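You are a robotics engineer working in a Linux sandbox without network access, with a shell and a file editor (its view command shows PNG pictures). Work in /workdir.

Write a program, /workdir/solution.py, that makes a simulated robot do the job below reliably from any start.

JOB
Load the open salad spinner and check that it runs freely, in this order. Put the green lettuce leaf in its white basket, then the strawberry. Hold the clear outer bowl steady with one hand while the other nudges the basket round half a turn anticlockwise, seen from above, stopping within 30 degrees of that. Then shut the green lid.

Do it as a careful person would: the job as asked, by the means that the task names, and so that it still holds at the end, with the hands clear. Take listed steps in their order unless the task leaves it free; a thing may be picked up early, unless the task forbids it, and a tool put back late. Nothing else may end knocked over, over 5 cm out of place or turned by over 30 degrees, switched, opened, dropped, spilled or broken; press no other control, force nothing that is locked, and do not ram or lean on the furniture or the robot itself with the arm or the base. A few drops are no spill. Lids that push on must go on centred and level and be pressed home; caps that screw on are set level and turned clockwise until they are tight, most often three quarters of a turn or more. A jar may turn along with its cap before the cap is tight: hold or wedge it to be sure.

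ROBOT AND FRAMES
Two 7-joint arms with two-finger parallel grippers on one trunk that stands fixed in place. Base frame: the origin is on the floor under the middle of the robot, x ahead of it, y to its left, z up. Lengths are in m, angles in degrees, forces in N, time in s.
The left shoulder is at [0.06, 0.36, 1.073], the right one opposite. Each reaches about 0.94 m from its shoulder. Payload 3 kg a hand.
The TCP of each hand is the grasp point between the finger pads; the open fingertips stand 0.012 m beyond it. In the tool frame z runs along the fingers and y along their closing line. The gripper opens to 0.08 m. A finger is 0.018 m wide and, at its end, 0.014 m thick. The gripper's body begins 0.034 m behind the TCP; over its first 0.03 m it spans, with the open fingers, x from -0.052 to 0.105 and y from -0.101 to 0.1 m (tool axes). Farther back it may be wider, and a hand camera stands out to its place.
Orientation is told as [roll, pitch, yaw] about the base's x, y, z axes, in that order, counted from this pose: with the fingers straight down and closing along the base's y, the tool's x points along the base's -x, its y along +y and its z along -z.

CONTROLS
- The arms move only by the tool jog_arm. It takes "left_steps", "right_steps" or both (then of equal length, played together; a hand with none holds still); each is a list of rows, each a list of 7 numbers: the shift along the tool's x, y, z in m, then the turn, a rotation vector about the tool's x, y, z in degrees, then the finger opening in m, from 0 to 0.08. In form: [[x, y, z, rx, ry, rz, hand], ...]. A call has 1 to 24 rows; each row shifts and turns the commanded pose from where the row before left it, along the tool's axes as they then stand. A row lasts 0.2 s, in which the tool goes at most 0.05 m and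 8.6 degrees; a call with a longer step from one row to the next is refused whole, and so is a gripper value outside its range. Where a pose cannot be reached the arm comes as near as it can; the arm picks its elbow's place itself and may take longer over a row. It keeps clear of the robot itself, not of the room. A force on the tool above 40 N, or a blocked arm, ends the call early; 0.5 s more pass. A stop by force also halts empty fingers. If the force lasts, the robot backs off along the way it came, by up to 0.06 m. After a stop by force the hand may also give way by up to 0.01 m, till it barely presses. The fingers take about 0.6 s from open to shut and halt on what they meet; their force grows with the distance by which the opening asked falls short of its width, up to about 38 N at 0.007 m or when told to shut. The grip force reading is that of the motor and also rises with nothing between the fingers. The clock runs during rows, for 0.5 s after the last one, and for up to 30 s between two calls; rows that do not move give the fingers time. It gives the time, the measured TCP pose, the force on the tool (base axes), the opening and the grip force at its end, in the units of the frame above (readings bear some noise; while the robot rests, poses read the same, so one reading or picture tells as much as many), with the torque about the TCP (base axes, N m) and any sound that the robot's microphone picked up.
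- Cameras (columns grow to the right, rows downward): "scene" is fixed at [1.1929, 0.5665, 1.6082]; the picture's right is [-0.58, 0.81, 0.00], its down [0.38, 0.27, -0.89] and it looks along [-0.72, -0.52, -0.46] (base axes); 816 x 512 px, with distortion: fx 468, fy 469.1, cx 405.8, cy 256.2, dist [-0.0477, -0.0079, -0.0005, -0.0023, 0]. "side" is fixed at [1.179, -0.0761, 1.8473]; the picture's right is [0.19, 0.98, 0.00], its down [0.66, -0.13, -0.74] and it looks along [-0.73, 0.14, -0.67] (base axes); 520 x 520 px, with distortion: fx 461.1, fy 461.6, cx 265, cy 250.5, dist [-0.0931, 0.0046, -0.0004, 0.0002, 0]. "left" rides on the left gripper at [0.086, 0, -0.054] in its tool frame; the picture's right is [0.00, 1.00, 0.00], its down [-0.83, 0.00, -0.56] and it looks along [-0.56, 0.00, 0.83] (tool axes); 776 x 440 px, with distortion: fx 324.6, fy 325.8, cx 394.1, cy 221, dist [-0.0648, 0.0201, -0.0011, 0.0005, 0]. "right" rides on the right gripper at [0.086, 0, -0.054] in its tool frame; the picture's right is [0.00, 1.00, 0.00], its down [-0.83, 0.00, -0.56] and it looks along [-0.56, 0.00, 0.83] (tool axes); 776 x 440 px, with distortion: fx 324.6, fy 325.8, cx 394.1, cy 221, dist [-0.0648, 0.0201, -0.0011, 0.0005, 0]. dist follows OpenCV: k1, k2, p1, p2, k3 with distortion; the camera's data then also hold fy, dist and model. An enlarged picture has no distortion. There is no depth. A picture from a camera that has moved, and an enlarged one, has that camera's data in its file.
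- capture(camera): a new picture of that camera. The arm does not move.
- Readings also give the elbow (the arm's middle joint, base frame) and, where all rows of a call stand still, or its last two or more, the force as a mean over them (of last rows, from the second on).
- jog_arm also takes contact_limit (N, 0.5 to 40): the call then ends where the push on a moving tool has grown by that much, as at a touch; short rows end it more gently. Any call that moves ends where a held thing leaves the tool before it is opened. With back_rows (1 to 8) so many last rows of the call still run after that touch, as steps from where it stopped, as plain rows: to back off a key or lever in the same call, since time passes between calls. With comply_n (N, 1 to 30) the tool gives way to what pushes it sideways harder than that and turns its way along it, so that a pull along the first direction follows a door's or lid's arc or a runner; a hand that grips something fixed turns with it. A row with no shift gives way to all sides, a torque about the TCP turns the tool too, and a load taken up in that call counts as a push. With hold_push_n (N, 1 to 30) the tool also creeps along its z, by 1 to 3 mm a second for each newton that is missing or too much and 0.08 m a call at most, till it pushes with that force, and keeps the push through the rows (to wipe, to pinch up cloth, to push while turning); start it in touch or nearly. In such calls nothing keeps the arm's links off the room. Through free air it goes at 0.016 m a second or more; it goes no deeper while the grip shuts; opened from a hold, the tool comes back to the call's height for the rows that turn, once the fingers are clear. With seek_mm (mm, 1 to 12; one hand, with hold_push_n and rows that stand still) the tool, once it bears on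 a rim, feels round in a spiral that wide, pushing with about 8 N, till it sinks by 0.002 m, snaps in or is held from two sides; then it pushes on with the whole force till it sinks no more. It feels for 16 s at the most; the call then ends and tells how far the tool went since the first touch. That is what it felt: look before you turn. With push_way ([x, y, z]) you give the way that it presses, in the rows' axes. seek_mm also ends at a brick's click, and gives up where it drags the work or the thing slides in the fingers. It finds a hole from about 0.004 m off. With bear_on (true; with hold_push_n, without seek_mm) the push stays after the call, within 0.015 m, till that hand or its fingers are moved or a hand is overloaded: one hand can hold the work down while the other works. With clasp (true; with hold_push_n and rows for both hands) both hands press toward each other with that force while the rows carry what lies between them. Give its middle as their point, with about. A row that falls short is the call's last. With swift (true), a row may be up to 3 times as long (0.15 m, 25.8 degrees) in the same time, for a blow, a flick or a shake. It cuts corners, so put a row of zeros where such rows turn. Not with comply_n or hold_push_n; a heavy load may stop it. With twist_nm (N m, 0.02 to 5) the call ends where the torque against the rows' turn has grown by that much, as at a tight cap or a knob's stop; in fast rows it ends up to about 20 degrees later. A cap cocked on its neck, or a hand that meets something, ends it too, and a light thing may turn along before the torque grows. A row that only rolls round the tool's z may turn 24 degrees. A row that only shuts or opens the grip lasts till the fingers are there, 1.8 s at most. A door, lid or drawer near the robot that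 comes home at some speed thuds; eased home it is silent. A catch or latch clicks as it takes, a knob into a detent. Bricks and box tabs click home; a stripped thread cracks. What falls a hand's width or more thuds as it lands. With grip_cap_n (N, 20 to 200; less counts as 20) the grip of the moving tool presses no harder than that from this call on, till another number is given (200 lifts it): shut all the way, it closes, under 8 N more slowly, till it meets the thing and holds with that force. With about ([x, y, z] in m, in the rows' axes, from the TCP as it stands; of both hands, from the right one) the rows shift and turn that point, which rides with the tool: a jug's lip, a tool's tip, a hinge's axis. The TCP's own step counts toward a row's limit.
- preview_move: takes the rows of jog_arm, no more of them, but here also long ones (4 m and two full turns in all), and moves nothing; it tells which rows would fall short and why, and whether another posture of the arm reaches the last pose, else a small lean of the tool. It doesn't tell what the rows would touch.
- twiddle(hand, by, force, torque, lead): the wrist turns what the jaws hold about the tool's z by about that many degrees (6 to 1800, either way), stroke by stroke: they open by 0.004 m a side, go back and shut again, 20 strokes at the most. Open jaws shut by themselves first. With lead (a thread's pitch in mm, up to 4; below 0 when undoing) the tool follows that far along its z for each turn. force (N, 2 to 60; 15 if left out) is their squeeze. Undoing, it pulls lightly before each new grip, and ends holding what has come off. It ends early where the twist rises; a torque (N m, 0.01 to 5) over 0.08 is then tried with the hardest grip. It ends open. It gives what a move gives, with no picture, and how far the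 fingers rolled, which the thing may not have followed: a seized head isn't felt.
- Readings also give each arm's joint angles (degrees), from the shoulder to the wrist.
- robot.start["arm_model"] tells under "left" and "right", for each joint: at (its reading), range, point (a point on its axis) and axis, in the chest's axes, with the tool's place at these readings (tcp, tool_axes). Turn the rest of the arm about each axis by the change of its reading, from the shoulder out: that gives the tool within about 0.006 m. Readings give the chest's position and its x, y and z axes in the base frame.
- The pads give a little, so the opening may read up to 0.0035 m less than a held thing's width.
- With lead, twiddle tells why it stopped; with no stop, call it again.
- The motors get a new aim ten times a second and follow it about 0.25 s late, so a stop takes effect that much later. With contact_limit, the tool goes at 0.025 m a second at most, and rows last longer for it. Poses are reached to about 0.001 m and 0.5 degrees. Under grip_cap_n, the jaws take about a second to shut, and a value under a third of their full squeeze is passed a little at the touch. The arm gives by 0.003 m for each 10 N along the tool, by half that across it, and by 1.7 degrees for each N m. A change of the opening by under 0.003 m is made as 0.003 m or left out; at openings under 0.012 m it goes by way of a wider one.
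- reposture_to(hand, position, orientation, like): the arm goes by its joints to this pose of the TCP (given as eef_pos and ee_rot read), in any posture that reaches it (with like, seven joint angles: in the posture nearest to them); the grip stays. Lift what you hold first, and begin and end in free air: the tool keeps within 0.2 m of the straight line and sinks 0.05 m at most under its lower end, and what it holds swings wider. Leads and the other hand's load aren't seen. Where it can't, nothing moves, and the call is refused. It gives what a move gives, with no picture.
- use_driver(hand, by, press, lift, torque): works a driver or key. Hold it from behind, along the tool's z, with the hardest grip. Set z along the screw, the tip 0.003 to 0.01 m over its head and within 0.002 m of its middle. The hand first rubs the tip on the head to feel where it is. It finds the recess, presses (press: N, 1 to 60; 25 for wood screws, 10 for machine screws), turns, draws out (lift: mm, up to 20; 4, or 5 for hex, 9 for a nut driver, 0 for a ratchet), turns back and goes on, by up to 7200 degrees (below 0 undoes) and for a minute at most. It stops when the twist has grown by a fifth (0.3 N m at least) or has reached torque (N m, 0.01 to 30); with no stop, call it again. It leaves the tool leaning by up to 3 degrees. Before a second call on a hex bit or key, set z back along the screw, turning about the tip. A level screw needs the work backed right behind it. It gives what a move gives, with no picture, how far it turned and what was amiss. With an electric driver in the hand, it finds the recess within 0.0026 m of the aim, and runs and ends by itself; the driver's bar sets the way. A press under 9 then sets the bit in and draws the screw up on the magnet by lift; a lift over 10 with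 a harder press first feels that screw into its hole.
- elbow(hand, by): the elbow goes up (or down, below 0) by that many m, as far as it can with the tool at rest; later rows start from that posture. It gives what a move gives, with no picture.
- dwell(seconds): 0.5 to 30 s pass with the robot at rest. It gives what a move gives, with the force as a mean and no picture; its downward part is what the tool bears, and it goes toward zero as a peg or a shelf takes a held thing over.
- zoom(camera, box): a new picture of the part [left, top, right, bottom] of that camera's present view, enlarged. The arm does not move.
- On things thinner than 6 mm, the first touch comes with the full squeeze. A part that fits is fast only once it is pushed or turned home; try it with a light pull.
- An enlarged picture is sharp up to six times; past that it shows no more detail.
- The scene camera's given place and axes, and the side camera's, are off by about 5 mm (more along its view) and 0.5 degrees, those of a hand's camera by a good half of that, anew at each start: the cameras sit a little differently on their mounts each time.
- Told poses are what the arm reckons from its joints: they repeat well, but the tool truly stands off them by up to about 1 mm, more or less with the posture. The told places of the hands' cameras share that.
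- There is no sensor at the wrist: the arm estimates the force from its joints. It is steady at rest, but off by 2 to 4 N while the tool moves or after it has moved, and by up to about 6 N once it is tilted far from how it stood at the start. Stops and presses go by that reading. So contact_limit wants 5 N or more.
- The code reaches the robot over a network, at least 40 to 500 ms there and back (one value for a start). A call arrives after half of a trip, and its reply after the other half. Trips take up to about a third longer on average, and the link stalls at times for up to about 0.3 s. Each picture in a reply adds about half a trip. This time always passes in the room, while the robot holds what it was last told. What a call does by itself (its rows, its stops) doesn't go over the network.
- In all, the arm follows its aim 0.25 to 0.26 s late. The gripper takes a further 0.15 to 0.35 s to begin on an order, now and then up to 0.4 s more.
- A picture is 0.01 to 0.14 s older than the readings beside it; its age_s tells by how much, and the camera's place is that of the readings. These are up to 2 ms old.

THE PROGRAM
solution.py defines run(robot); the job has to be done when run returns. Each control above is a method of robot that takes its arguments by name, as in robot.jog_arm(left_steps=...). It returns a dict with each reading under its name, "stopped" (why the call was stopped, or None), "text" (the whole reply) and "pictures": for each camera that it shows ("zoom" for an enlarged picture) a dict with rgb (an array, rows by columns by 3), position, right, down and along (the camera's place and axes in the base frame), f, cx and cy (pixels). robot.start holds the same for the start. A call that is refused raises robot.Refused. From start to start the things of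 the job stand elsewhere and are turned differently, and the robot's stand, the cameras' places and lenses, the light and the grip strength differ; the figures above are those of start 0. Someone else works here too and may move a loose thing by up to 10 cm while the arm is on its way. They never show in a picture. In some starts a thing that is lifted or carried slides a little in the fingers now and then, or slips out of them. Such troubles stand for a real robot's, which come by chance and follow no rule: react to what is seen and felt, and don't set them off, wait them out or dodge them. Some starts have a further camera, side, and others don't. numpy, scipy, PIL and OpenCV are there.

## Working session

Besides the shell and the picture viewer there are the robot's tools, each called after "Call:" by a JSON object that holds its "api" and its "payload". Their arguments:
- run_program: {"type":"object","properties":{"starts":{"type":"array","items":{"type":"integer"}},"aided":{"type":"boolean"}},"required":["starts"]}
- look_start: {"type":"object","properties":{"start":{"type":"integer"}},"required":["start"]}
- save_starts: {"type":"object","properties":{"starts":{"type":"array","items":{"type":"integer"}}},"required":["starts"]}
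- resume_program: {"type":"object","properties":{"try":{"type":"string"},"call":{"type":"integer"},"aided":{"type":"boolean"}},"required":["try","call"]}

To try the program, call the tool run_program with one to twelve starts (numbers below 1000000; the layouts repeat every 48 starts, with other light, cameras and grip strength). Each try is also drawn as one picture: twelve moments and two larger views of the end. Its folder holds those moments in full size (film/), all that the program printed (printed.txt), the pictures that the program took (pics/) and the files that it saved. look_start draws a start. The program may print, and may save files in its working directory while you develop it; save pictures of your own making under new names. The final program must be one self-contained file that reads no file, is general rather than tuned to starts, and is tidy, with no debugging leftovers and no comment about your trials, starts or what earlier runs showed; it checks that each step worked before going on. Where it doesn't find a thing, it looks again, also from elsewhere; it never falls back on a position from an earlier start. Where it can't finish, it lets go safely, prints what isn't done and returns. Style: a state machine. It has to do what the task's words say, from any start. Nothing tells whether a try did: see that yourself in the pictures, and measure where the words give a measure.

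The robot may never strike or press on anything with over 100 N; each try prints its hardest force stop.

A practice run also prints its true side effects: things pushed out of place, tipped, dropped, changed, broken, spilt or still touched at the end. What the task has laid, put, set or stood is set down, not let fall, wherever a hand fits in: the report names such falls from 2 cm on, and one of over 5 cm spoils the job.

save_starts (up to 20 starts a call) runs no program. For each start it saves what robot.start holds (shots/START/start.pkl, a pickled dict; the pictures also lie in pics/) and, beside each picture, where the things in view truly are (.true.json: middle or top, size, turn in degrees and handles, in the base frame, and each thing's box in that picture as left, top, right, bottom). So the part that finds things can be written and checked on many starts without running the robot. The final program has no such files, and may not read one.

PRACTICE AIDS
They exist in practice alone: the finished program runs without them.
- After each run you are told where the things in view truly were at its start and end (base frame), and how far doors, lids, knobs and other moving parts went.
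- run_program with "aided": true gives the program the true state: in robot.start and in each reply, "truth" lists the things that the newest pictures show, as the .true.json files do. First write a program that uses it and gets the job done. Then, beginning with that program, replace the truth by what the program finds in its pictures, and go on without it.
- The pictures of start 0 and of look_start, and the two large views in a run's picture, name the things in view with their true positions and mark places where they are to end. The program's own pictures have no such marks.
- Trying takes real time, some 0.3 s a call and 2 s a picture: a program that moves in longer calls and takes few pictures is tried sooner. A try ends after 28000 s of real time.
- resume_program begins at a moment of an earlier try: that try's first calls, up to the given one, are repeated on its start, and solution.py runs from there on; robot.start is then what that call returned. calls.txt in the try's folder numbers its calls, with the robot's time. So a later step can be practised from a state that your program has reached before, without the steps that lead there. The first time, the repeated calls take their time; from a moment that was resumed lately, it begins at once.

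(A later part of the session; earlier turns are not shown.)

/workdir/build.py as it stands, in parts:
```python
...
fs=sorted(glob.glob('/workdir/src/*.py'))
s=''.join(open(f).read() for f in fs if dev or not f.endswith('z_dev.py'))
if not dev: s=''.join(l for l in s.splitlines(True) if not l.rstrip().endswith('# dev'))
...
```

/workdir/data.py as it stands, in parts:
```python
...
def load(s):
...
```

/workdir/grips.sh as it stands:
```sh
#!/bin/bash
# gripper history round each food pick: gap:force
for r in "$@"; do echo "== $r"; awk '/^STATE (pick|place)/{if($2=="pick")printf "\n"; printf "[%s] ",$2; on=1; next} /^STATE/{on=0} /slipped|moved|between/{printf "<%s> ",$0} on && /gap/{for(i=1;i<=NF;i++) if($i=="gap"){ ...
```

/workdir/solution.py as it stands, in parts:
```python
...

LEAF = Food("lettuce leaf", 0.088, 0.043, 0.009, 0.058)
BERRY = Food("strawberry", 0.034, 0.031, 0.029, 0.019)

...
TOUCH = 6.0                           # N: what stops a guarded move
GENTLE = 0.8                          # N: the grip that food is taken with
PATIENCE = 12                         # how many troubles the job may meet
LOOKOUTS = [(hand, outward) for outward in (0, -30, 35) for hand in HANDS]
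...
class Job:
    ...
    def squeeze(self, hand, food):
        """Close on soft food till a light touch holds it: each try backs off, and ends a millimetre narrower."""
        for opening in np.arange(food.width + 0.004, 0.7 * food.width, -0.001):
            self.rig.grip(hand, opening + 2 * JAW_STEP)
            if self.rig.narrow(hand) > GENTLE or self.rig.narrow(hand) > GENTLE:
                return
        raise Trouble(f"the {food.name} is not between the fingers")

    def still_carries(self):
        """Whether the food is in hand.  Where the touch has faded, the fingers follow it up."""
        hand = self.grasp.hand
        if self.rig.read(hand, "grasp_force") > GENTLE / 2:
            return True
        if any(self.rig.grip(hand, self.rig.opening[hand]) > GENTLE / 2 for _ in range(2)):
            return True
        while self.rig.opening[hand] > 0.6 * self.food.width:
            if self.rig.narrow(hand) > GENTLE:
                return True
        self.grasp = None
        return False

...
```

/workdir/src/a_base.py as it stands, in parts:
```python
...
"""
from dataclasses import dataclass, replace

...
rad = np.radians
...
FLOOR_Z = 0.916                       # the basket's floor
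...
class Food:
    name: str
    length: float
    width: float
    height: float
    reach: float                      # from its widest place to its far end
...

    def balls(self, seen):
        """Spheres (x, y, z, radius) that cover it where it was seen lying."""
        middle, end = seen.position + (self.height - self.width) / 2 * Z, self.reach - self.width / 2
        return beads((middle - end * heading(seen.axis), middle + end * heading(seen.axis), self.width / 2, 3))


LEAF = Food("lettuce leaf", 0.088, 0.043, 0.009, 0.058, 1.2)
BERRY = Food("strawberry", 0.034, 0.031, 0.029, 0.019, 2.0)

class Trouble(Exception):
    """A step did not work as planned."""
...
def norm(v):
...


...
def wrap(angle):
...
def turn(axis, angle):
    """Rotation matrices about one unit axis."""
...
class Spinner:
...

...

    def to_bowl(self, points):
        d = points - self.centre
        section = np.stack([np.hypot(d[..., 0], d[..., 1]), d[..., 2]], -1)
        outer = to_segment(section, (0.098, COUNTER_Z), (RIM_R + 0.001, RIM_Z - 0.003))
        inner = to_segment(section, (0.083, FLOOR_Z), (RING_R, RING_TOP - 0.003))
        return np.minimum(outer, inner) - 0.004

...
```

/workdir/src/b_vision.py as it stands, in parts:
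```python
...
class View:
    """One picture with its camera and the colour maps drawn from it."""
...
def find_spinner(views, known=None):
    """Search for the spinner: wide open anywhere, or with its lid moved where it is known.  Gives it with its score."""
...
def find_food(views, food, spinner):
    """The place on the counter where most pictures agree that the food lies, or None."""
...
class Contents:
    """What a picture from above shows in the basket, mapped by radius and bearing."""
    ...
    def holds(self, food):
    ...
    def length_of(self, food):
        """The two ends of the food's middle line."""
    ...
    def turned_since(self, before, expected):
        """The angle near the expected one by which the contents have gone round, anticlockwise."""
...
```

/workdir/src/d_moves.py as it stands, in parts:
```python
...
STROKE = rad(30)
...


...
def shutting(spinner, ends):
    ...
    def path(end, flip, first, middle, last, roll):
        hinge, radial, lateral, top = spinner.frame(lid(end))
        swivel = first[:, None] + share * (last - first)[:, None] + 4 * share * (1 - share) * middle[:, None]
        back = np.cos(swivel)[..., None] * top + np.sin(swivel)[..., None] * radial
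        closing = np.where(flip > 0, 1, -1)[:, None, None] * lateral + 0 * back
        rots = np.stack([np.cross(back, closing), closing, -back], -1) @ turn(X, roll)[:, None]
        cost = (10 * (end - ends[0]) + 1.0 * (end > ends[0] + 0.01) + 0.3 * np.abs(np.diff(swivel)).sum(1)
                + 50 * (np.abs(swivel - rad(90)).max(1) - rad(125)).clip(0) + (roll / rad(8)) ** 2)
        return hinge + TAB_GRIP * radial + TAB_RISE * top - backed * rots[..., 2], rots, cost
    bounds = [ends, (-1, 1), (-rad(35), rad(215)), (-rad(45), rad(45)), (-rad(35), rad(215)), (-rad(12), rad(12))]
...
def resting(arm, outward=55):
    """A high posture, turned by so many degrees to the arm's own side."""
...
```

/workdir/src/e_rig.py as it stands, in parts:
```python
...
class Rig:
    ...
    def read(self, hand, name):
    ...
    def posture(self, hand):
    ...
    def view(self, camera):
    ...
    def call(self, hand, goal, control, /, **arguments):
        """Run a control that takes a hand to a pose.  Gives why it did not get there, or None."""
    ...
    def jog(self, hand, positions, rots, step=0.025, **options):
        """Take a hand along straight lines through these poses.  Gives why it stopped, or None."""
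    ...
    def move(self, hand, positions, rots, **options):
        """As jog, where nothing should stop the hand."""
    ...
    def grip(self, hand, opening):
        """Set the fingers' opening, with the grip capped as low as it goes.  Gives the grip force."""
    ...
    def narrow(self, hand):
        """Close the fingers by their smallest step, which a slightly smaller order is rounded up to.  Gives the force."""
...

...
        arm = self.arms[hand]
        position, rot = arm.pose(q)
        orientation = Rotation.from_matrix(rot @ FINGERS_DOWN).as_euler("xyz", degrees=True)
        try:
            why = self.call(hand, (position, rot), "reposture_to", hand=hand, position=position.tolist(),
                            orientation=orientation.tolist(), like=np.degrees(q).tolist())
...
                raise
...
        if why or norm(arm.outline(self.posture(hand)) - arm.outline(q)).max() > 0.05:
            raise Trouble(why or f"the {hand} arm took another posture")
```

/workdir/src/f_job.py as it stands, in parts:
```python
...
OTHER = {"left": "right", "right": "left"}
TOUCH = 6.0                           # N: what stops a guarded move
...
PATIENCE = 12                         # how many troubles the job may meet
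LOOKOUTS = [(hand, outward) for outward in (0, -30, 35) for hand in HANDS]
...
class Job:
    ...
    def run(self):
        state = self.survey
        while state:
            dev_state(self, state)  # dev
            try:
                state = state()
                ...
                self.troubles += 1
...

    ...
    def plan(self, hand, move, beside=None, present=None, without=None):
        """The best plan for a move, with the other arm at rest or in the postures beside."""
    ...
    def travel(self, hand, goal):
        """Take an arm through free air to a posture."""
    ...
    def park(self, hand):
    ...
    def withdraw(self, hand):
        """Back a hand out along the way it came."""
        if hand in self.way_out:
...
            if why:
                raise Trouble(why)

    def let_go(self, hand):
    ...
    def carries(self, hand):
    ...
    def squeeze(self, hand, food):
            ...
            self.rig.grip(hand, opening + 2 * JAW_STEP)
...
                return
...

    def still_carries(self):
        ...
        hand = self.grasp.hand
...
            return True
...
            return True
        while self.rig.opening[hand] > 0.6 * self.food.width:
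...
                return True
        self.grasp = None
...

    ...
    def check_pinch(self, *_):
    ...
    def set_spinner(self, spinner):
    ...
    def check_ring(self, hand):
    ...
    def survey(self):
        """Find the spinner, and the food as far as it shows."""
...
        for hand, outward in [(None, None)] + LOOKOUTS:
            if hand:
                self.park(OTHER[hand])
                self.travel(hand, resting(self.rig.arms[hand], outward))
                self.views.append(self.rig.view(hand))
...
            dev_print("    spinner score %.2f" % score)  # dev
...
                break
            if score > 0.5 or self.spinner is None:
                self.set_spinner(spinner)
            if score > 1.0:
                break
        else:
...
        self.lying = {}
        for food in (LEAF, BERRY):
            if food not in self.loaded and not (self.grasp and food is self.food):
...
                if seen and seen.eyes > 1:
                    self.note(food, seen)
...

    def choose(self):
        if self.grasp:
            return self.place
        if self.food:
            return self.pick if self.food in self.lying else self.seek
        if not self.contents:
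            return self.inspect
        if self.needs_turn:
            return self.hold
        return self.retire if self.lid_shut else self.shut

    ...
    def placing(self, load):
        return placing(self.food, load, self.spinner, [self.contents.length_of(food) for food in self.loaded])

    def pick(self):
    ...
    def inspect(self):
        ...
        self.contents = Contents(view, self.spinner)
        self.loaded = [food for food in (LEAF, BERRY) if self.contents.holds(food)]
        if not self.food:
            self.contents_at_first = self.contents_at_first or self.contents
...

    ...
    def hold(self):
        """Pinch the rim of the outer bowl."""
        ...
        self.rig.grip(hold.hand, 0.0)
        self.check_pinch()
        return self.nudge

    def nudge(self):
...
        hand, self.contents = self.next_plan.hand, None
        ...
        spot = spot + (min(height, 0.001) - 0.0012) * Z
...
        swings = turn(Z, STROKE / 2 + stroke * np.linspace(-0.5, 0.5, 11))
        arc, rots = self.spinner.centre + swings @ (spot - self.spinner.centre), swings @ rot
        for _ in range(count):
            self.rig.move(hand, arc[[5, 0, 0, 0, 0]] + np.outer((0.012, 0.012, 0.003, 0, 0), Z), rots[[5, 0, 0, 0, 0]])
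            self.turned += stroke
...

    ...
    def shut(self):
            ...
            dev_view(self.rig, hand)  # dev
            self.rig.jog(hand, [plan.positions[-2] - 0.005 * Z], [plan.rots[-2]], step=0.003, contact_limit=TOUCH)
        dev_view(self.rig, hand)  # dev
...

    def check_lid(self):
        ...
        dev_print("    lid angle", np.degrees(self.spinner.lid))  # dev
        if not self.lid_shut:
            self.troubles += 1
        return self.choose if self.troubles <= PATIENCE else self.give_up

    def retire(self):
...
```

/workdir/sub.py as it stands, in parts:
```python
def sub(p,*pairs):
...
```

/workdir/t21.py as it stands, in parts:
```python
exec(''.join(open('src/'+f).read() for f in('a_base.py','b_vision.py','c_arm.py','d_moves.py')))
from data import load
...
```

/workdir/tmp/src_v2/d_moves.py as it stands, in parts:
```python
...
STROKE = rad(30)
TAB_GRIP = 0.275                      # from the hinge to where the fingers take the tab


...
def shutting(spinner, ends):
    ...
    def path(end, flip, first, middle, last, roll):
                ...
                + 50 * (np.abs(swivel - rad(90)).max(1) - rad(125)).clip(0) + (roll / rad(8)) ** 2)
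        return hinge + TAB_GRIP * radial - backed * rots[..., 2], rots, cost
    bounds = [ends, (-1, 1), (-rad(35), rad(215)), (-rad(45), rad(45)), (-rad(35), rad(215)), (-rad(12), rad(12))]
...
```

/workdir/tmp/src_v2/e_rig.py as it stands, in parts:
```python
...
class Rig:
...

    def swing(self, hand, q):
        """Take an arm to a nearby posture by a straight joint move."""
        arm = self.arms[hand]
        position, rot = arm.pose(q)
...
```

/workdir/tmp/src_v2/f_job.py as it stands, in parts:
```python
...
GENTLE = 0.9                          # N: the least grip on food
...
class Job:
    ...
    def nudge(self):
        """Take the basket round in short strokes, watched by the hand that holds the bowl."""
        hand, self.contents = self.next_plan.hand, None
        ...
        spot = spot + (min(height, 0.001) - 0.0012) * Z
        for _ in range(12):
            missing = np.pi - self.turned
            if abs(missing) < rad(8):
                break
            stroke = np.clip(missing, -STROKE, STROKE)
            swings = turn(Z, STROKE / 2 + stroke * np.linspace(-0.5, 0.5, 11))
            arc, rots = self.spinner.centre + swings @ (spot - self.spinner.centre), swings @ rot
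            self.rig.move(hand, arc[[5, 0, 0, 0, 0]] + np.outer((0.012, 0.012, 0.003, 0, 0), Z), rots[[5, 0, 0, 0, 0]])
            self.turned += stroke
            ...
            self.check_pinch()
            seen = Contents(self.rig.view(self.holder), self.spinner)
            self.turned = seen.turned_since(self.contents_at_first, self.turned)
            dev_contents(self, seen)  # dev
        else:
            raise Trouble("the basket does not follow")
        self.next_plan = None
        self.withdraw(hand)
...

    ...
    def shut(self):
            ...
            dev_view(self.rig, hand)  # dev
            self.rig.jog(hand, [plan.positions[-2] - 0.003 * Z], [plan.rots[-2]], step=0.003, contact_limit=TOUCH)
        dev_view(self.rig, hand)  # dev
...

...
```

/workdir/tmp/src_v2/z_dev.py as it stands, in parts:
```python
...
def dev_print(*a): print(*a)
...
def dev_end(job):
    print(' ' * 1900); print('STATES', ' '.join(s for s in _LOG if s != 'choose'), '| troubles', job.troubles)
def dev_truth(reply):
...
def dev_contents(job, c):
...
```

```bash
cd /workdir && python - <<'EOF'
from sub import sub
sub('a_base.py',
('''    reach: float                      # from its widest place to its far end
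''','''    reach: float                      # from its widest place to its far end
    grip: float                       # N: enough to hold it, and well short of denting it
'''),
('0.009, 0.058)','0.009, 0.058, 1.2)'),('0.029, 0.019)','0.029, 0.019, 2.0)'),
('''    def to_bowl(self, points):''','''    def is_like(self, other):
        return (norm(self.centre - other.centre) < 0.012 and abs(wrap(self.facing - other.facing)) < rad(4)
                and abs(self.lid - other.lid) < rad(4))

    def to_bowl(self, points):'''))
sub('d_moves.py',
('''TAB_GRIP = 0.275                      # from the hinge to where the fingers take the tab
''','''TAB_GRIP, TAB_RISE = 0.275, 0.003     # where the fingers take the tab: from the hinge, and toward the lid's top
'''),
('hinge + TAB_GRIP * radial - backed','hinge + TAB_GRIP * radial + TAB_RISE * top - backed'))
sub('e_rig.py',
('''    def swing(self, hand, q):
        """Take an arm to a nearby posture by a straight joint move."""
''','''    def swing(self, hand, q, halvings=3):
        """Take an arm to a nearby posture by a straight joint move.  One that is refused is made in halves."""
'''),
('''        why = self.call(hand, (position, rot), "reposture_to", hand=hand, position=position.tolist(),
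                        orientation=orientation.tolist(), like=np.degrees(q).tolist())
''','''        try:
            why = self.call(hand, (position, rot), "reposture_to", hand=hand, position=position.tolist(),
                            orientation=orientation.tolist(), like=np.degrees(q).tolist())
        except self.robot.Refused:
            dev_print("    REFUSED swing")  # dev
            if not halvings:
                raise
            self.swing(hand, (self.posture(hand) + q) / 2, halvings - 1)
            return self.swing(hand, q, halvings - 1)
'''))
sub('f_job.py',
('''GENTLE = 0.8                          # N: the grip that food is taken with
''','''FAINT = 0.5                           # N: the least grip force that tells of something between the fingers
'''),
('''        if hand in self.way_out:
            self.rig.move(hand, *self.way_out.pop(hand), step=0.015)
''','''        if hand in self.way_out:
            positions, rots = self.way_out.pop(hand)
            why = self.rig.jog(hand, positions, rots, step=0.015)
            if why and self.carries(hand):            # a call also ends where the food slips
                reached = np.argmin(norm(positions - self.rig.told[hand][0]))
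                why = self.rig.jog(hand, positions[reached:], rots[reached:], contact_limit=TOUCH)
            if why:
                raise Trouble(why)
'''),
('if self.rig.narrow(hand) > GENTLE or self.rig.narrow(hand) > GENTLE:','if any(self.rig.narrow(hand) > food.grip for _ in range(2)):'),
('''        if self.rig.read(hand, "grasp_force") > GENTLE / 2:
            return True
        if any(self.rig.grip(hand, self.rig.opening[hand]) > GENTLE / 2 for _ in range(2)):
''','''        if self.rig.read(hand, "grasp_force") > FAINT:
            return True
        if any(self.rig.grip(hand, self.rig.opening[hand]) > FAINT for _ in range(2)):
'''),
('''            if self.rig.narrow(hand) > GENTLE:
                return True''','''            if self.rig.narrow(hand) > FAINT:
                return True'''),
('''        for hand, outward in [(None, None)] + LOOKOUTS:
            if hand:
                self.park(OTHER[hand])
                self.travel(hand, resting(self.rig.arms[hand], outward))
                self.views.append(self.rig.view(hand))
            spinner, score = find_spinner(self.views, self.spinner)
            dev_print("    spinner score %.2f" % score)  # dev
            if score > 0.5 or self.spinner is None:
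                self.set_spinner(spinner)
            if score > 1.0:
                break
        else:
            raise Trouble("the open spinner is nowhere to be seen")
        self.lying = {}
        for food in (LEAF, BERRY):
            if food not in self.loaded and not (self.grasp and food is self.food):
                seen = find_food(self.views, food, spinner)
''','''        known = self.spinner
        for hand, outward in [(None, None)] + LOOKOUTS:
            if hand:
                self.park(OTHER[hand])
                self.travel(hand, resting(self.rig.arms[hand], outward))
                self.views.append(self.rig.view(hand))
            spinner, score = find_spinner(self.views, known)
            dev_print("    spinner score %.2f" % score)  # dev
            if known and spinner.is_like(known):
                self.set_spinner(known)
                break
            if score > 0.5 or self.spinner is None:
                self.set_spinner(spinner)
            if score > 1.0:
                break
        else:
            self.spinner = known or self.spinner
            raise Trouble("the spinner is nowhere to be seen")
        self.lying = {}
        for food in (LEAF, BERRY):
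            if food not in self.loaded and not (self.grasp and food is self.food):
                seen = find_food(self.views, food, self.spinner)
'''),
('''        self.check_pinch()
        self.check_ring(hold.hand)
        return self.nudge
''','''        self.check_pinch()
        return self.nudge
'''),
('''        """Take the basket round in short strokes, watched by the hand that holds the bowl."""''','''        """Feel for the basket's ring, and take it round in short strokes by what is missing of half a turn."""'''),
('''        for _ in range(12):
            missing = np.pi - self.turned
            if abs(missing) < rad(8):
                break
            stroke = np.clip(missing, -STROKE, STROKE)
            swings = turn(Z, STROKE / 2 + stroke * np.linspace(-0.5, 0.5, 11))
            arc, rots = self.spinner.centre + swings @ (spot - self.spinner.centre), swings @ rot
''','''        count = int(abs(np.pi - self.turned) / STROKE + 0.9)
        stroke = (np.pi - self.turned) / count
        swings = turn(Z, STROKE / 2 + stroke * np.linspace(-0.5, 0.5, 11))
        arc, rots = self.spinner.centre + swings @ (spot - self.spinner.centre), swings @ rot
        for _ in range(count):
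'''),
('''            seen = Contents(self.rig.view(self.holder), self.spinner)
            self.turned = seen.turned_since(self.contents_at_first, self.turned)
            dev_contents(self, seen)  # dev
        else:
            raise Trouble("the basket does not follow")
''',''),
('''[plan.positions[-2] - 0.003 * Z]''','''[plan.positions[-2] - 0.005 * Z]'''),
('''        if self.needs_turn:
            return self.hold
''','''        if self.needs_turn:
            return self.hold
'''))
EOF
grep -n "troubles\|PATIENCE" src/f_job.py
```

```text
8:PATIENCE = 12                         # how many troubles the job may meet
31:        self.troubles = 0
41:                self.troubles += 1
42:                state = self.recover if self.troubles <= PATIENCE else self.give_up if state != self.give_up else None
421:            self.troubles += 1
422:        return self.choose if self.troubles <= PATIENCE else self.give_up
```

```bash
cd /workdir && python - <<'EOF'
from sub import sub
import re
s=open('src/f_job.py').read()
s=s.replace('return self.choose\n','return self.choose()\n')
open('src/f_job.py','w').write(s)
sub('a_base.py',('from dataclasses import','from collections import Counter\nfrom dataclasses import'))
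sub('f_job.py',
('''PATIENCE = 12                         # how many troubles the job may meet''','''PATIENCE = 12                         # how often any one state may be entered'''),
('''        self.troubles = 0
''',''),
('''        state = self.survey
        while state:
''','''        state, visits = self.survey, Counter()
        while state:
            visits[state] += 1
            if visits[state] > PATIENCE:
                state = self.give_up
'''),
('''                self.troubles += 1
                state = self.recover if self.troubles <= PATIENCE else self.give_up if state != self.give_up else None
''','''                state = None if state == self.give_up else self.recover
'''),
('''    def choose(self):
        if self.grasp:
''','''    def choose(self):
        """The state for the first step that is still to do."""
        if self.lid_shut:
            return self.give_up if self.food or self.needs_turn else self.retire
        if self.grasp:
'''),
('''        if self.needs_turn:
            return self.hold
        return self.retire if self.lid_shut else self.shut
''','''        return self.hold if self.needs_turn else self.shut
'''),
('''        if not self.lid_shut:
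            self.troubles += 1
        return self.choose if self.troubles <= PATIENCE else self.give_up
''','''        return self.choose()
'''),
('''        return placing(self.food, load, self.spinner, [self.contents.length_of(food) for food in self.loaded])
''','''        taken = [self.contents.length_of(food) for food in self.loaded if self.contents.holds(food)]
        return placing(self.food, load, self.spinner, taken)
'''),
('''if self.contents.holds(food)]
        if not self.food:''','''if food in self.loaded or self.contents.holds(food)]
        if not self.food:'''))
sub('z_dev.py',("""'| troubles', job.troubles)""",""")"""))
EOF
python build.py; cat > t22.py <<'EOF'
exec(''.join(open('src/'+f).read() for f in('a_base.py','b_vision.py')))
from data import load
out=[]
for s in range(24):
    d,T=load(s); sp=Spinner(np.r_[T['c'],0],T['hinge'])
    for c,p in d['pictures'].items():
        v=View(p); w=v.position-sp.centre-FLOOR_Z*Z
        if w[2]/norm(w)>0.75: k=Contents(v,sp); out.append('%d%s %.2f/%.2f'%(s,c[:2],k.maps[LEAF].sum(),k.maps[BERRY].sum()))
print(*out,sep=' | ')
EOF
python t22.py
```

```text
1479 lines
0ri 0.00/0.00 | 0le 0.00/0.00 | 0si 0.00/0.00 | 1ri 0.00/0.00 | 1le 0.00/0.00 | 2ri 0.00/0.00 | 2le 0.00/0.00 | 3ri 0.00/0.00 | 3le 0.00/0.00 | 3si 0.00/0.00 | 4ri 0.00/0.00 | 4le 0.00/0.00 | 4si 0.00/0.00 | 5ri 0.00/0.00 | 5le 0.00/0.00 | 5si 0.00/0.00 | 6ri 0.00/0.00 | 6le 0.00/0.00 | 6si 0.00/0.00 | 7si 0.00/0.00 | 8ri 0.00/0.00 | 8le 0.00/0.00 | 8si 0.00/0.00 | 9ri 0.00/0.00 | 9le 0.00/0.00 | 9si 0.00/0.00 | 10ri 0.00/0.00 | 10le 0.00/0.00 | 11ri 0.00/0.00 | 11le 0.00/0.00 | 12ri 0.00/0.00 | 12le 0.00/0.00 | 12si 0.00/0.00 | 14ri 0.00/0.00 | 14le 0.00/0.00 | 14si 0.00/0.00 | 15ri 0.00/0.00 | 15le 0.00/0.00 | 15si 0.00/0.00 | 16ri 0.00/0.00 |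 16le 0.00/0.00 | 16si 0.00/0.00 | 17ri 0.00/0.00 | 17le 0.00/0.00 | 18ri 0.00/0.00 | 18le 0.00/0.00 | 18si 0.00/0.00 | 19ri 0.00/0.00 | 19le 0.00/0.00 | 20ri 0.00/0.00 | 20le 0.00/0.00 | 20si 0.00/0.00 | 21ri 0.00/0.00 | 21le 0.00/0.00 | 22ri 0.00/0.00 | 22le 0.00/0.00 | 23ri 0.00/0.00 | 23le 0.00/0.00
```

Call:
{"api": "run_program", "payload": {"starts": [1,7,13,17,21,18], "aided": true}}

```text
start 1: the program ran to its end; ended at 348 s after 160 calls; force stops 0; side effects: none; picture: runs/036_start1/film.png
truly, at the start (base frame, m): lettuce leaf middle [0.637, -0.223, 0.904], turned -78.0 degrees; salad spinner basket top [0.706, 0.12, 0.916], turned -90.0 degrees; strawberry middle [0.541, 0.183, 0.914], turned -139.0 degrees; salad spinner middle [0.714, 0.12, 0.964], turned -90.0 degrees; salad spinner basket middle [0.706, 0.12, 0.947], turned to 0.0 degrees (shut 0.0, open 360.0); salad spinner lid middle [0.879, 0.12, 1.158], turned to 105.0 degrees (shut 0.0, open 105.0)
truly, at the end (base frame, m): lettuce leaf middle [0.685, 0.084, 0.92], turned -99.0 degrees; salad spinner basket top [0.703, 0.122, 0.916], turned 86.0 degrees; strawberry middle [0.707, 0.159, 0.93], turned 89.0 degrees; salad spinner middle [0.711, 0.122, 0.964], turned -91.0 degrees; salad spinner basket middle [0.703, 0.122, 0.947], turned to 176.1 degrees (shut 0.0, open 360.0); salad spinner lid middle [0.701, 0.122, 1.029], turned to -0.0 degrees (shut 0.0, open 105.0)
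truly, parts that move: salad spinner basket turns from 0 (shut) to 360 (open) degrees: 0 at the start, 0 to 0.1 on the way, 0.1 at the end; salad spinner lid turns from 0 (shut) to 105 (open) degrees: 105 at the start, -0 to 105 on the way, -0 at the end; salad spinner crank turns from 0 (shut) to 360 (open) degrees: 0 at the start, -0.1 to 0.1 on the way, 0.1 at the end; cutlery top drawer slides from 0 (shut) to 380 (open) mm: 0 at the start, 0 to 0 on the way, 0 at the end; cutlery second drawer slides from 0 (shut) to 380 (open) mm: 0 at the start, 0 to 0 on the way, 0 at the end; salad spinner basket turns from 0 (shut) to 360 (open) degrees: 0.2 at the start, 0.2 to 0.2 on the way, 0.2 at the end; salad spinner basket turns from 0 (shut) to 360 (open) degrees: 0.2 at the start, 0.1 to 176.7 on the way, 176.3 at the end; soda maker locking bolt slides from 0 (shut) to 22 (open) mm: 0 at the start, 0 to 0 on the way, 0 at the end
  340.9 left repost at [0.6784 0.1464 1.3045] off [ 0.1 -0.1 -0.6] F [0.3 0.3 1.3] gap 0.0621/0.0622 0.0 N 
    lid angle 0.0
STATE retire 340.9
       344.3 left repost at [0.5309 0.5221 1.4013] off [-0.6  0.   0.5] F [0.9 0.6 0.4] gap 0.0621/0.0622 0.1 N 
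       346.8 left repost at [0.238  0.614  1.4673] off [0.3 0.2 0.1] F [1.6 2.1 1.9] gap 0.0621/0.0622 0.0 N 
       347.9 right repost at [ 0.2379 -0.6137  1.4668] off [ 0.2  0.3 -0.4] F [-0.6  0.1 -0.3] gap 0.0000/0.0000 15.9 N 
The job is done.
                                                                                                                                                                                                                                                                                                                                                                                                                                                                                                                                                                                                                                                                                                                                                                                                                                                                                                                                                                                                                                                                                                                                                                                                                                                                                                                                                                                                                                                                                                                                                                                                                                                                                                                                                                                                                                                                                                                                                                            
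STATES survey pick place inspect pick place inspect hold nudge inspect shut check_lid retire

start 7: the program ran to its end; ended at 345 s after 181 calls; force stops 0; side effects: none; picture: runs/036_start7/film.png
truly, at the start (base frame, m): lettuce leaf middle [0.683, -0.415, 0.904], turned -78.0 degrees; salad spinner basket top [0.807, 0.116, 0.916], turned 83.0 degrees; strawberry middle [0.793, 0.397, 0.914], turned 125.0 degrees; salad spinner middle [0.8, 0.117, 0.964], turned 83.0 degrees; salad spinner basket middle [0.807, 0.116, 0.947], turned to 0.0 degrees (shut 0.0, open 360.0); salad spinner lid middle [0.636, 0.139, 1.158], turned to 105.0 degrees (shut 0.0, open 105.0); salad spinner crank middle [0.6, 0.143, 1.103], turned to -0.0 degrees (shut 0.0, open 360.0)
truly, at the end (base frame, m): lettuce leaf middle [0.834, 0.153, 0.92], turned -170.0 degrees; salad spinner middle [0.802, 0.121, 0.964], turned 82.0 degrees; salad spinner basket middle [0.81, 0.12, 0.947], turned to 180.3 degrees (shut 0.0, open 360.0); salad spinner lid middle [0.812, 0.12, 1.029], turned to -0.0 degrees (shut 0.0, open 105.0)
truly, parts that move: salad spinner basket turns from 0 (shut) to 360 (open) degrees: 0 at the start, 0 to 0.1 on the way, 0.1 at the end; salad spinner lid turns from 0 (shut) to 105 (open) degrees: 105 at the start, -0 to 105 on the way, -0 at the end; salad spinner crank turns from 0 (shut) to 360 (open) degrees: -0 at the start, -0 to 0.5 on the way, 0.5 at the end; cutlery top drawer slides from 0 (shut) to 380 (open) mm: 0 at the start, 0 to 0 on the way, 0 at the end; soda maker locking bolt slides from 0 (shut) to 22 (open) mm: 0 at the start, 0 to 0 on the way, 0 at the end; food dehydrator door turns from 0 (shut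) to 110 (open) degrees: 0 at the start, 0 to 0 on the way, 0 at the end; cutlery second drawer slides from 0 (shut) to 380 (open) mm: 0 at the start, 0 to 0 on the way, 0 at the end; soda maker vent button slides from 0 (shut) to 3 (open) mm: -0 at the start, -0 to -0 on the way, -0 at the end
 gap 0.0618/0.0619 0.0 N 
    lid angle 8.0
STATE retire 337.8
       340.4 left repost at [0.673  0.4225 1.431 ] off [0.2 0.6 0.1] F [ 1.1 -1.9 -1.2] gap 0.0618/0.0619 0.1 N 
       342.8 left repost at [0.4653 0.5955 1.46  ] off [-0.   0.2  0.2] F [0.9 0.6 0.3] gap 0.0618/0.0619 0.2 N 
       345.0 left repost at [0.2368 0.6141 1.4674] off [-0.8  0.1  0.2] F [ 2.6  1.2 -0.2] gap 0.0618/0.0619 0.1 N 
The job is done.
                                                                                                                                                                                                                                                                                                                                                                                                                                                                                                                                                                                                                                                                                                                                                                                                                                                                                                                                                                                                                                                                                                                                                                                                                                                                                                                                                                                                                                                                                                                                                                                                                                                                                                                                                  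                                                                                                                                                                                                                          
STATES survey pick place inspect pick place recover survey place recover survey place recover survey place recover survey place inspect hold nudge inspect shut check_lid retire

start 13: the program ran to its end; ended at 592 s after 322 calls; force stops 0; side effects: strawberry broken; picture: runs/036_start13/film.png
truly, at the start (base frame, m): lettuce leaf middle [0.805, -0.265, 0.904], turned 96.0 degrees; salad spinner basket top [0.781, -0.065, 0.916], turned -177.0 degrees; strawberry middle [0.683, 0.195, 0.914], turned 88.0 degrees; salad spinner middle [0.781, -0.072, 0.964], turned -177.0 degrees; salad spinner basket middle [0.781, -0.065, 0.947], turned to -0.0 degrees (shut 0.0, open 360.0); salad spinner lid middle [0.791, -0.238, 1.158], turned to 105.0 degrees (shut 0.0, open 105.0)
truly, at the end (base frame, m): strawberry middle [0.786, 0.004, 0.927], turned -133.0 degrees; salad spinner middle [0.785, -0.067, 0.964], turned -179.0 degrees; salad spinner basket middle [0.785, -0.06, 0.947], turned to 180.0 degrees (shut 0.0, open 360.0); salad spinner lid middle [0.785, -0.058, 1.029], turned to -0.0 degrees (shut 0.0, open 105.0); food dehydrator heat dial middle [0.16, 0.816, 1.137], turned to 0.0 degrees (shut 0.0, open 180.0)
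truly, parts that move: salad spinner basket turns from 0 (shut) to 360 (open) degrees: -0 at the start, -0 to -0 on the way, -0 at the end; salad spinner lid turns from 0 (shut) to 105 (open) degrees: 105 at the start, -0 to 105 on the way, -0 at the end; food dehydrator heat dial turns from 0 (shut) to 180 (open) degrees: 0 at the start, 0 to 0 on the way, 0 at the end; salad spinner crank turns from 0 (shut) to 360 (open) degrees: -0 at the start, -0.2 to -0 on the way, -0.1 at the end; cutlery top drawer slides from 0 (shut) to 380 (open) mm: 0 at the start, 0 to 0 on the way, 0 at the end; cutlery second drawer slides from 0 (shut) to 380 (open) mm: 0 at the start, 0 to 0 on the way, 0 at the end; soda maker locking bolt slides from 0 (shut) to 22 (open) mm: 0 at the start, 0 to 0 on the way, 0 at the end; salad spinner basket turns from 0 (shut) to 360 (open) degrees: -0 at the start, -0.1 to 4.2 on the way, 4.2 at the end
.5 right repost at [ 0.671  -0.3977  1.4021] off [-0.9 -1.  -0. ] F [0.1 1.5 0.3] gap 0.0622/0.0622 0.1 N 
       590.0 right repost at [ 0.468  -0.5884  1.4497] off [ 1.4 -0.2  0.1] F [-1.4 -0.9 -0.5] gap 0.0622/0.0622 0.0 N 
       591.8 right repost at [ 0.2375 -0.6135  1.467 ] off [-0.1  0.5 -0.1] F [ 0.1 -0.7  0.4] gap 0.0622/0.0622 0.1 N 
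The job is done.
                                                                                                                                                                                                                                                                                                                                                                                                                                                                                                                                                                                                                                                                                                                                                                                                                                                                                                                                                                                                                                                                                                                                                                                                                                                                                                                                                                                                                                                                                                                                                                                                                                                                                                                                                                                                                                                                                                                                                                            
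STATES survey pick place inspect pick recover survey pick recover survey pick place inspect hold nudge recover survey inspect hold nudge recover survey inspect hold nudge recover survey inspect hold nudge inspect shut check_lid retire

start 17: the program ran to its end; ended at 329 s after 175 calls; force stops 0; side effects: none; picture: runs/036_start17/film.png
truly, at the start (base frame, m): lettuce leaf middle [0.565, -0.283, 0.904], turned 68.0 degrees; salad spinner basket top [0.725, 0.033, 0.916], turned -18.0 degrees; strawberry middle [0.938, 0.303, 0.914], turned 102.0 degrees; salad spinner middle [0.727, 0.04, 0.964], turned -18.0 degrees; salad spinner basket middle [0.725, 0.033, 0.947], turned to 0.0 degrees (shut 0.0, open 360.0); salad spinner lid middle [0.778, 0.198, 1.158], turned to 105.0 degrees (shut 0.0, open 105.0)
truly, at the end (base frame, m): lettuce leaf middle [0.682, 0.028, 0.92], turned -158.0 degrees; salad spinner middle [0.723, 0.043, 0.964], turned -18.0 degrees; salad spinner basket middle [0.721, 0.036, 0.947], turned to 178.1 degrees (shut 0.0, open 360.0); salad spinner lid middle [0.72, 0.034, 1.029], turned to -0.0 degrees (shut 0.0, open 105.0)
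truly, parts that move: salad spinner basket turns from 0 (shut) to 360 (open) degrees: 0 at the start, 0 to 0.3 on the way, 0.3 at the end; salad spinner lid turns from 0 (shut) to 105 (open) degrees: 105 at the start, -0 to 105 on the way, -0 at the end; salad spinner basket turns from 0 (shut) to 360 (open) degrees: 0 at the start, 0 to 178.1 on the way, 178.1 at the end; cutlery top drawer slides from 0 (shut) to 380 (open) mm: 0 at the start, 0 to 0 on the way, 0 at the end; butter churn paddle turns from 0 (shut) to 360 (open) degrees: 0 at the start, 0 to 0 on the way, 0 at the end; butter churn crank turns from 0 (shut) to 360 (open) degrees: 0 at the start, 0 to 0 on the way, 0 at the end; soda maker ram slides from -2 (shut) to 51 (open) mm: 0 at the start, 0 to 0 on the way, 0 at the end; soda maker gas valve turns from 0 (shut) to 180 (open) degrees: 0 at the start, 0 to 0 on the way, 0 at the end
0.6798 0.0314 1.3255] off [-0.2 -0.6 -0.6] F [-0.7  1.5  0.9] gap 0.0619/0.0619 0.1 N 
    lid angle 2.0
STATE retire 322.5
       325.4 left repost at [0.6499 0.3871 1.3825] off [ 0.1  0.3 -0.2] F [ 0.4  0.9 -0.1] gap 0.0619/0.0619 0.1 N 
       327.2 left repost at [0.4537 0.5898 1.4351] off [-0.6 -0.1  1. ] F [-0.7  1.1 -0.1] gap 0.0619/0.0619 0.0 N 
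       329.1 left repost at [0.2371 0.6134 1.4672] off [-0.3 -0.6  0.2] F [0.2 1.5 0.4] gap 0.0619/0.0619 0.1 N 
The job is done.
                                                                                                                                                                                                                                                                                                                                                                                                                                                                                                                                                                                                                                                                                                                                                                                                                                                                                                                                                                                                                                                                                                                                                                                                                                                                                                                                                                                                                                                                                                                                                                                                                                                                                                                                                                                                                                                                                                                                                                            
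STATES survey pick recover survey pick place inspect pick place inspect hold nudge inspect shut check_lid retire

start 21: the program ran to its end; ended at 317 s after 164 calls; force stops 0; side effects: none; picture: runs/036_start21/film.png
truly, at the start (base frame, m): lettuce leaf middle [0.733, -0.27, 0.904], turned -46.0 degrees; salad spinner basket top [0.655, 0.193, 0.916], turned 9.0 degrees; strawberry middle [0.741, 0.407, 0.914], turned 150.0 degrees; salad spinner middle [0.654, 0.2, 0.964], turned 9.0 degrees; salad spinner basket middle [0.655, 0.193, 0.947], turned to -0.0 degrees (shut 0.0, open 360.0); salad spinner lid middle [0.628, 0.364, 1.158], turned to 105.0 degrees (shut 0.0, open 105.0)
truly, at the end (base frame, m): salad spinner middle [0.654, 0.197, 0.964], turned 9.0 degrees; salad spinner basket middle [0.655, 0.189, 0.947], turned to 179.9 degrees (shut 0.0, open 360.0); salad spinner lid middle [0.656, 0.187, 1.029], turned to -0.0 degrees (shut 0.0, open 105.0)
truly, parts that move: salad spinner basket turns from 0 (shut) to 360 (open) degrees: -0 at the start, -0 to -0 on the way, -0 at the end; salad spinner lid turns from 0 (shut) to 105 (open) degrees: 105 at the start, -0 to 105 on the way, -0 at the end; salad spinner crank turns from 0 (shut) to 360 (open) degrees: -0 at the start, -0 to -0 on the way, -0 at the end; cutlery top drawer slides from 0 (shut) to 380 (open) mm: 0 at the start, 0 to 0 on the way, 0 at the end; salad spinner basket turns from 0 (shut) to 360 (open) degrees: -0.1 at the start, -0.1 to -0 on the way, -0 at the end; salad spinner basket turns from 0 (shut) to 360 (open) degrees: -0 at the start, -0.1 to 180.2 on the way, 180.2 at the end; salad spinner basket turns from 0 (shut)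 to 360 (open) degrees: 180 at the start, 180 to 180 on the way, 180 at the end; salad spinner basket turns from 0 (shut) to 360 (open) degrees: 179.9 at the start, 179.9 to 179.9 on the way, 179.9 at the end
841 0.1932 1.326 ] off [ 0.  -0.3 -0.3] F [ 0.5 -0.3  0.3] gap 0.0619/0.0619 0.0 N 
    lid angle 0.0
STATE retire 311.7
       313.7 left repost at [0.5958 0.447  1.39  ] off [-0.4 -0.1  0.3] F [ 0.4 -0.6  0.5] gap 0.0619/0.0619 0.1 N 
       315.6 left repost at [0.4221 0.5919 1.4364] off [-0.  -0.1 -0.5] F [-0.4 -0.9  0.3] gap 0.0619/0.0619 0.0 N 
       317.4 left repost at [0.2375 0.6143 1.467 ] off [-0.3  0.4 -0.1] F [ 0.  -0.5  1.2] gap 0.0619/0.0619 0.0 N 
The job is done.
                                                                                                                                                                                                                                                                                                                                                                                                                                                                                                                                                                                                                                                                                                                                                                                                                                                                                                                                                                                                                                                                                                                                                                                                                                                                                                                                                                                                                                                                                                                                                                                                                                                                                                                                                                         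                                                                                                                                                                                                   
STATES survey pick place inspect pick recover survey pick place inspect hold nudge inspect shut check_lid retire

start 18: the program ran to its end; ended at 339 s after 174 calls; force stops 0; side effects: none; picture: runs/036_start18/film.png
truly, at the start (base frame, m): lettuce leaf middle [0.71, 0.287, 0.904], turned -121.0 degrees; salad spinner basket top [0.452, 0.463, 0.916], turned 19.0 degrees; strawberry middle [0.325, 0.733, 0.914], turned -48.0 degrees; salad spinner middle [0.449, 0.47, 0.964], turned 19.0 degrees; salad spinner basket middle [0.452, 0.463, 0.947], turned to -0.0 degrees (shut 0.0, open 360.0); salad spinner lid middle [0.395, 0.626, 1.158], turned to 105.0 degrees (shut 0.0, open 105.0)
truly, at the end (base frame, m): lettuce leaf middle [0.487, 0.468, 0.92], turned 25.0 degrees; salad spinner basket top [0.452, 0.463, 0.916], turned -167.0 degrees; salad spinner middle [0.45, 0.47, 0.964], turned 19.0 degrees; salad spinner basket middle [0.452, 0.463, 0.947], turned to 174.3 degrees (shut 0.0, open 360.0); salad spinner lid middle [0.453, 0.462, 1.029], turned to -0.0 degrees (shut 0.0, open 105.0)
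truly, parts that move: salad spinner basket turns from 0 (shut) to 360 (open) degrees: -0 at the start, -0 to 174.3 on the way, 174.3 at the end; salad spinner lid turns from 0 (shut) to 105 (open) degrees: 105 at the start, -0 to 105 on the way, -0 at the end; salad spinner crank turns from 0 (shut) to 360 (open) degrees: -0 at the start, -0.2 to -0 on the way, -0.2 at the end; cutlery top drawer slides from 0 (shut) to 380 (open) mm: 0 at the start, 0 to 0 on the way, 0 at the end; cutlery second drawer slides from 0 (shut) to 380 (open) mm: 0 at the start, 0 to 0 on the way, 0 at the end; soda maker locking bolt slides from 0 (shut) to 22 (open) mm: 0 at the start, 0 to 0 on the way, 0 at the end; soda maker ram slides from -2 (shut) to 51 (open) mm: 0 at the start, 0 to 0 on the way, 0 at the end
.376] [ 10. -13. -18.  94.  -8. 120.  -7.]
       335.3 left repost at [0.4327 0.459  1.311 ] off [-0.6  0.1  0.4] F [-0.2 -0.1  0.5] gap 0.0619/0.0620 0.0 N 
    lid angle 0.0
STATE retire 335.3
       337.6 left repost at [0.347  0.5706 1.3923] off [-0.   0.5  0.5] F [-0.1  0.4  0.5] gap 0.0619/0.0620 0.1 N 
       339.4 left repost at [0.2372 0.6137 1.4672] off [-0.5 -0.1 -0.1] F [-0.5 -0.5 -0.1] gap 0.0619/0.0620 0.0 N 
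The job is done.
                                                                                                                                                                                                                                                                                                                                                                                                                                                                                                                                                                                                                                                                                                                                                                                                                                                                                                                                                                                                                                                                                                                                                                                                                                                                                                                                                                                                                                                                                                                                                                                                                                                                                                                                                                                                                                                                                                                                                                            
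STATES survey pick place recover survey place inspect pick place inspect hold nudge inspect shut recover survey shut recover survey shut check_lid retire
```

```bash
cd /workdir; ./grips.sh runs/036_start*; grep -HE "^[a-z_]+: |REFUSED" runs/036_start*/printed.txt | sed 's#runs/036_##; s#/printed.txt##' | cut -c1-200
```

```text
== runs/036_start1

[pick] 43.5:0.7 48.4:0.2 45.5:0.1 42.9:1.2 47.0:0.0 44.1:0.0 42.3:2.6 42.3:2.3 [place] r42.3:2.3 r42.3:2.7 r42.3:3.0 42.3:3.1 
[pick] 30.2:0.7 35.1:0.0 32.2:0.1 29.6:0.9 33.6:0.1 30.7:0.1 28.7:1.6 32.8:0.0 30.2:0.8 28.4:3.2 28.4:3.0 [place] r28.4:3.6 r28.4:3.2 r28.4:3.1 28.4:3.0 40.6:0.0 40.6:0.0 
== runs/036_start13

[pick] 41.3:0.6 46.3:0.1 43.2:0.0 40.8:1.7 40.8:0.9 [place] r40.8:1.5 r40.8:2.0 r40.8:1.5 r40.8:1.5 r40.8:0.5 40.8:0.6 r40.8:1.3 r40.6:0.8 40.6:0.7 
[pick] <pick: the strawberry has been moved> 
[pick] 30.2:0.6 35.3:0.0 32.2:0.0 29.8:1.3 33.6:0.0 30.7:0.1 25.7:18.3 27.8:0.0 27.8:0.1 27.8:0.0 24.7:0.1 21.8:0.0 18.7:0.1 15.8:0.0 <pick: the strawberry has slipped out> 
[pick] 26.4:0.6 31.2:0.0 28.3:0.1 25.9:0.8 29.8:0.1 26.9:0.1 25.0:2.9 25.0:3.3 [place] r25.0:3.8 r25.0:3.1 25.0:3.4 37.0:0.1 37.0:0.2 
== runs/036_start17

[pick] <pick: the lettuce leaf has been moved> 
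[pick] 43.8:0.6 48.8:0.0 45.8:0.0 43.2:1.4 43.2:1.1 [place] r43.2:0.9 r43.2:1.2 43.2:1.0 
[pick] 30.4:0.9 35.4:0.1 32.4:0.0 30.0:1.6 34.0:0.1 31.1:1.1 29.2:3.5 29.2:3.6 [place] r29.2:4.4 r29.2:3.6 r29.2:4.0 r29.2:4.6 r29.2:4.6 29.0:3.2 41.0:0.1 41.0:0.0 
== runs/036_start18

[pick] 43.5:0.4 47.5:0.0 44.5:0.1 42.2:2.0 42.2:2.6 [place] r42.0:1.6 [place] r42.0:1.9 42.0:1.9 
[pick] 29.4:1.0 34.4:0.0 31.5:0.1 29.0:1.4 33.0:0.1 30.0:0.1 27.7:5.5 27.7:4.9 [place] r27.7:5.3 r27.7:5.2 r27.7:5.3 r27.7:5.5 r27.7:5.5 27.7:5.5 39.7:0.0 39.7:0.0 
== runs/036_start21

[pick] 43.2:0.9 48.2:0.1 45.2:0.1 42.7:1.7 42.7:2.1 [place] r42.7:1.5 r42.7:2.4 r42.7:1.5 42.7:1.9 
[pick] 
[pick] 33.3:0.4 38.3:0.1 35.3:0.2 32.6:1.0 36.5:0.2 33.7:0.1 31.5:2.9 31.5:3.2 [place] r31.3:3.4 r31.5:3.5 r31.5:3.0 r31.3:3.4 31.3:2.9 43.6:0.1 43.6:0.1 
== runs/036_start7

[pick] 43.1:0.6 48.2:0.1 45.1:0.1 42.7:1.3 42.7:1.5 [place] r42.5:1.1 r42.5:0.5 42.5:1.0 r42.5:0.6 r42.5:1.0 r42.5:0.7 r42.5:0.8 42.5:0.9 
[pick] 28.8:0.5 33.9:0.0 30.8:0.2 28.4:1.6 33.2:0.1 30.4:0.1 28.2:2.2 28.2:2.5 [place] [place] [place] [place] [place] r28.2:2.6 r28.2:2.6 r28.2:2.1 28.2:2.5 40.0:0.2 40.0:0.0 
start1:    REFUSED swing
start1:    REFUSED swing
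start13:pick: the strawberry has been moved
start13:pick: the strawberry has slipped out
start13:nudge: the basket's ring was not felt
start13:nudge: the basket's ring was not felt
start13:nudge: the basket's ring was not felt
start13:    REFUSED swing
start13:    REFUSED swing
start17:pick: the lettuce leaf has been moved
start17:    REFUSED swing
start17:    REFUSED swing
start17:    REFUSED swing
start17:    REFUSED swing
start17:    REFUSED swing
start17:    REFUSED swing
start18:place: stopped (left hand): the held thing left the tool; the commanded pose is now the measured one
start18:shut: the left arm took another posture
start18:shut: the left arm took another posture
start21:pick: stopped in row 6 (left hand): the force on the tool changed by as much as was asked; the commanded pose now lies on the row's line, as far along as the tool got
start7:place: the left hand has no room for it
start7:place: the left hand has no room for it
start7:place: the left hand has no room for it
start7:place: the left hand has no room for it
start7:    REFUSED swing
```

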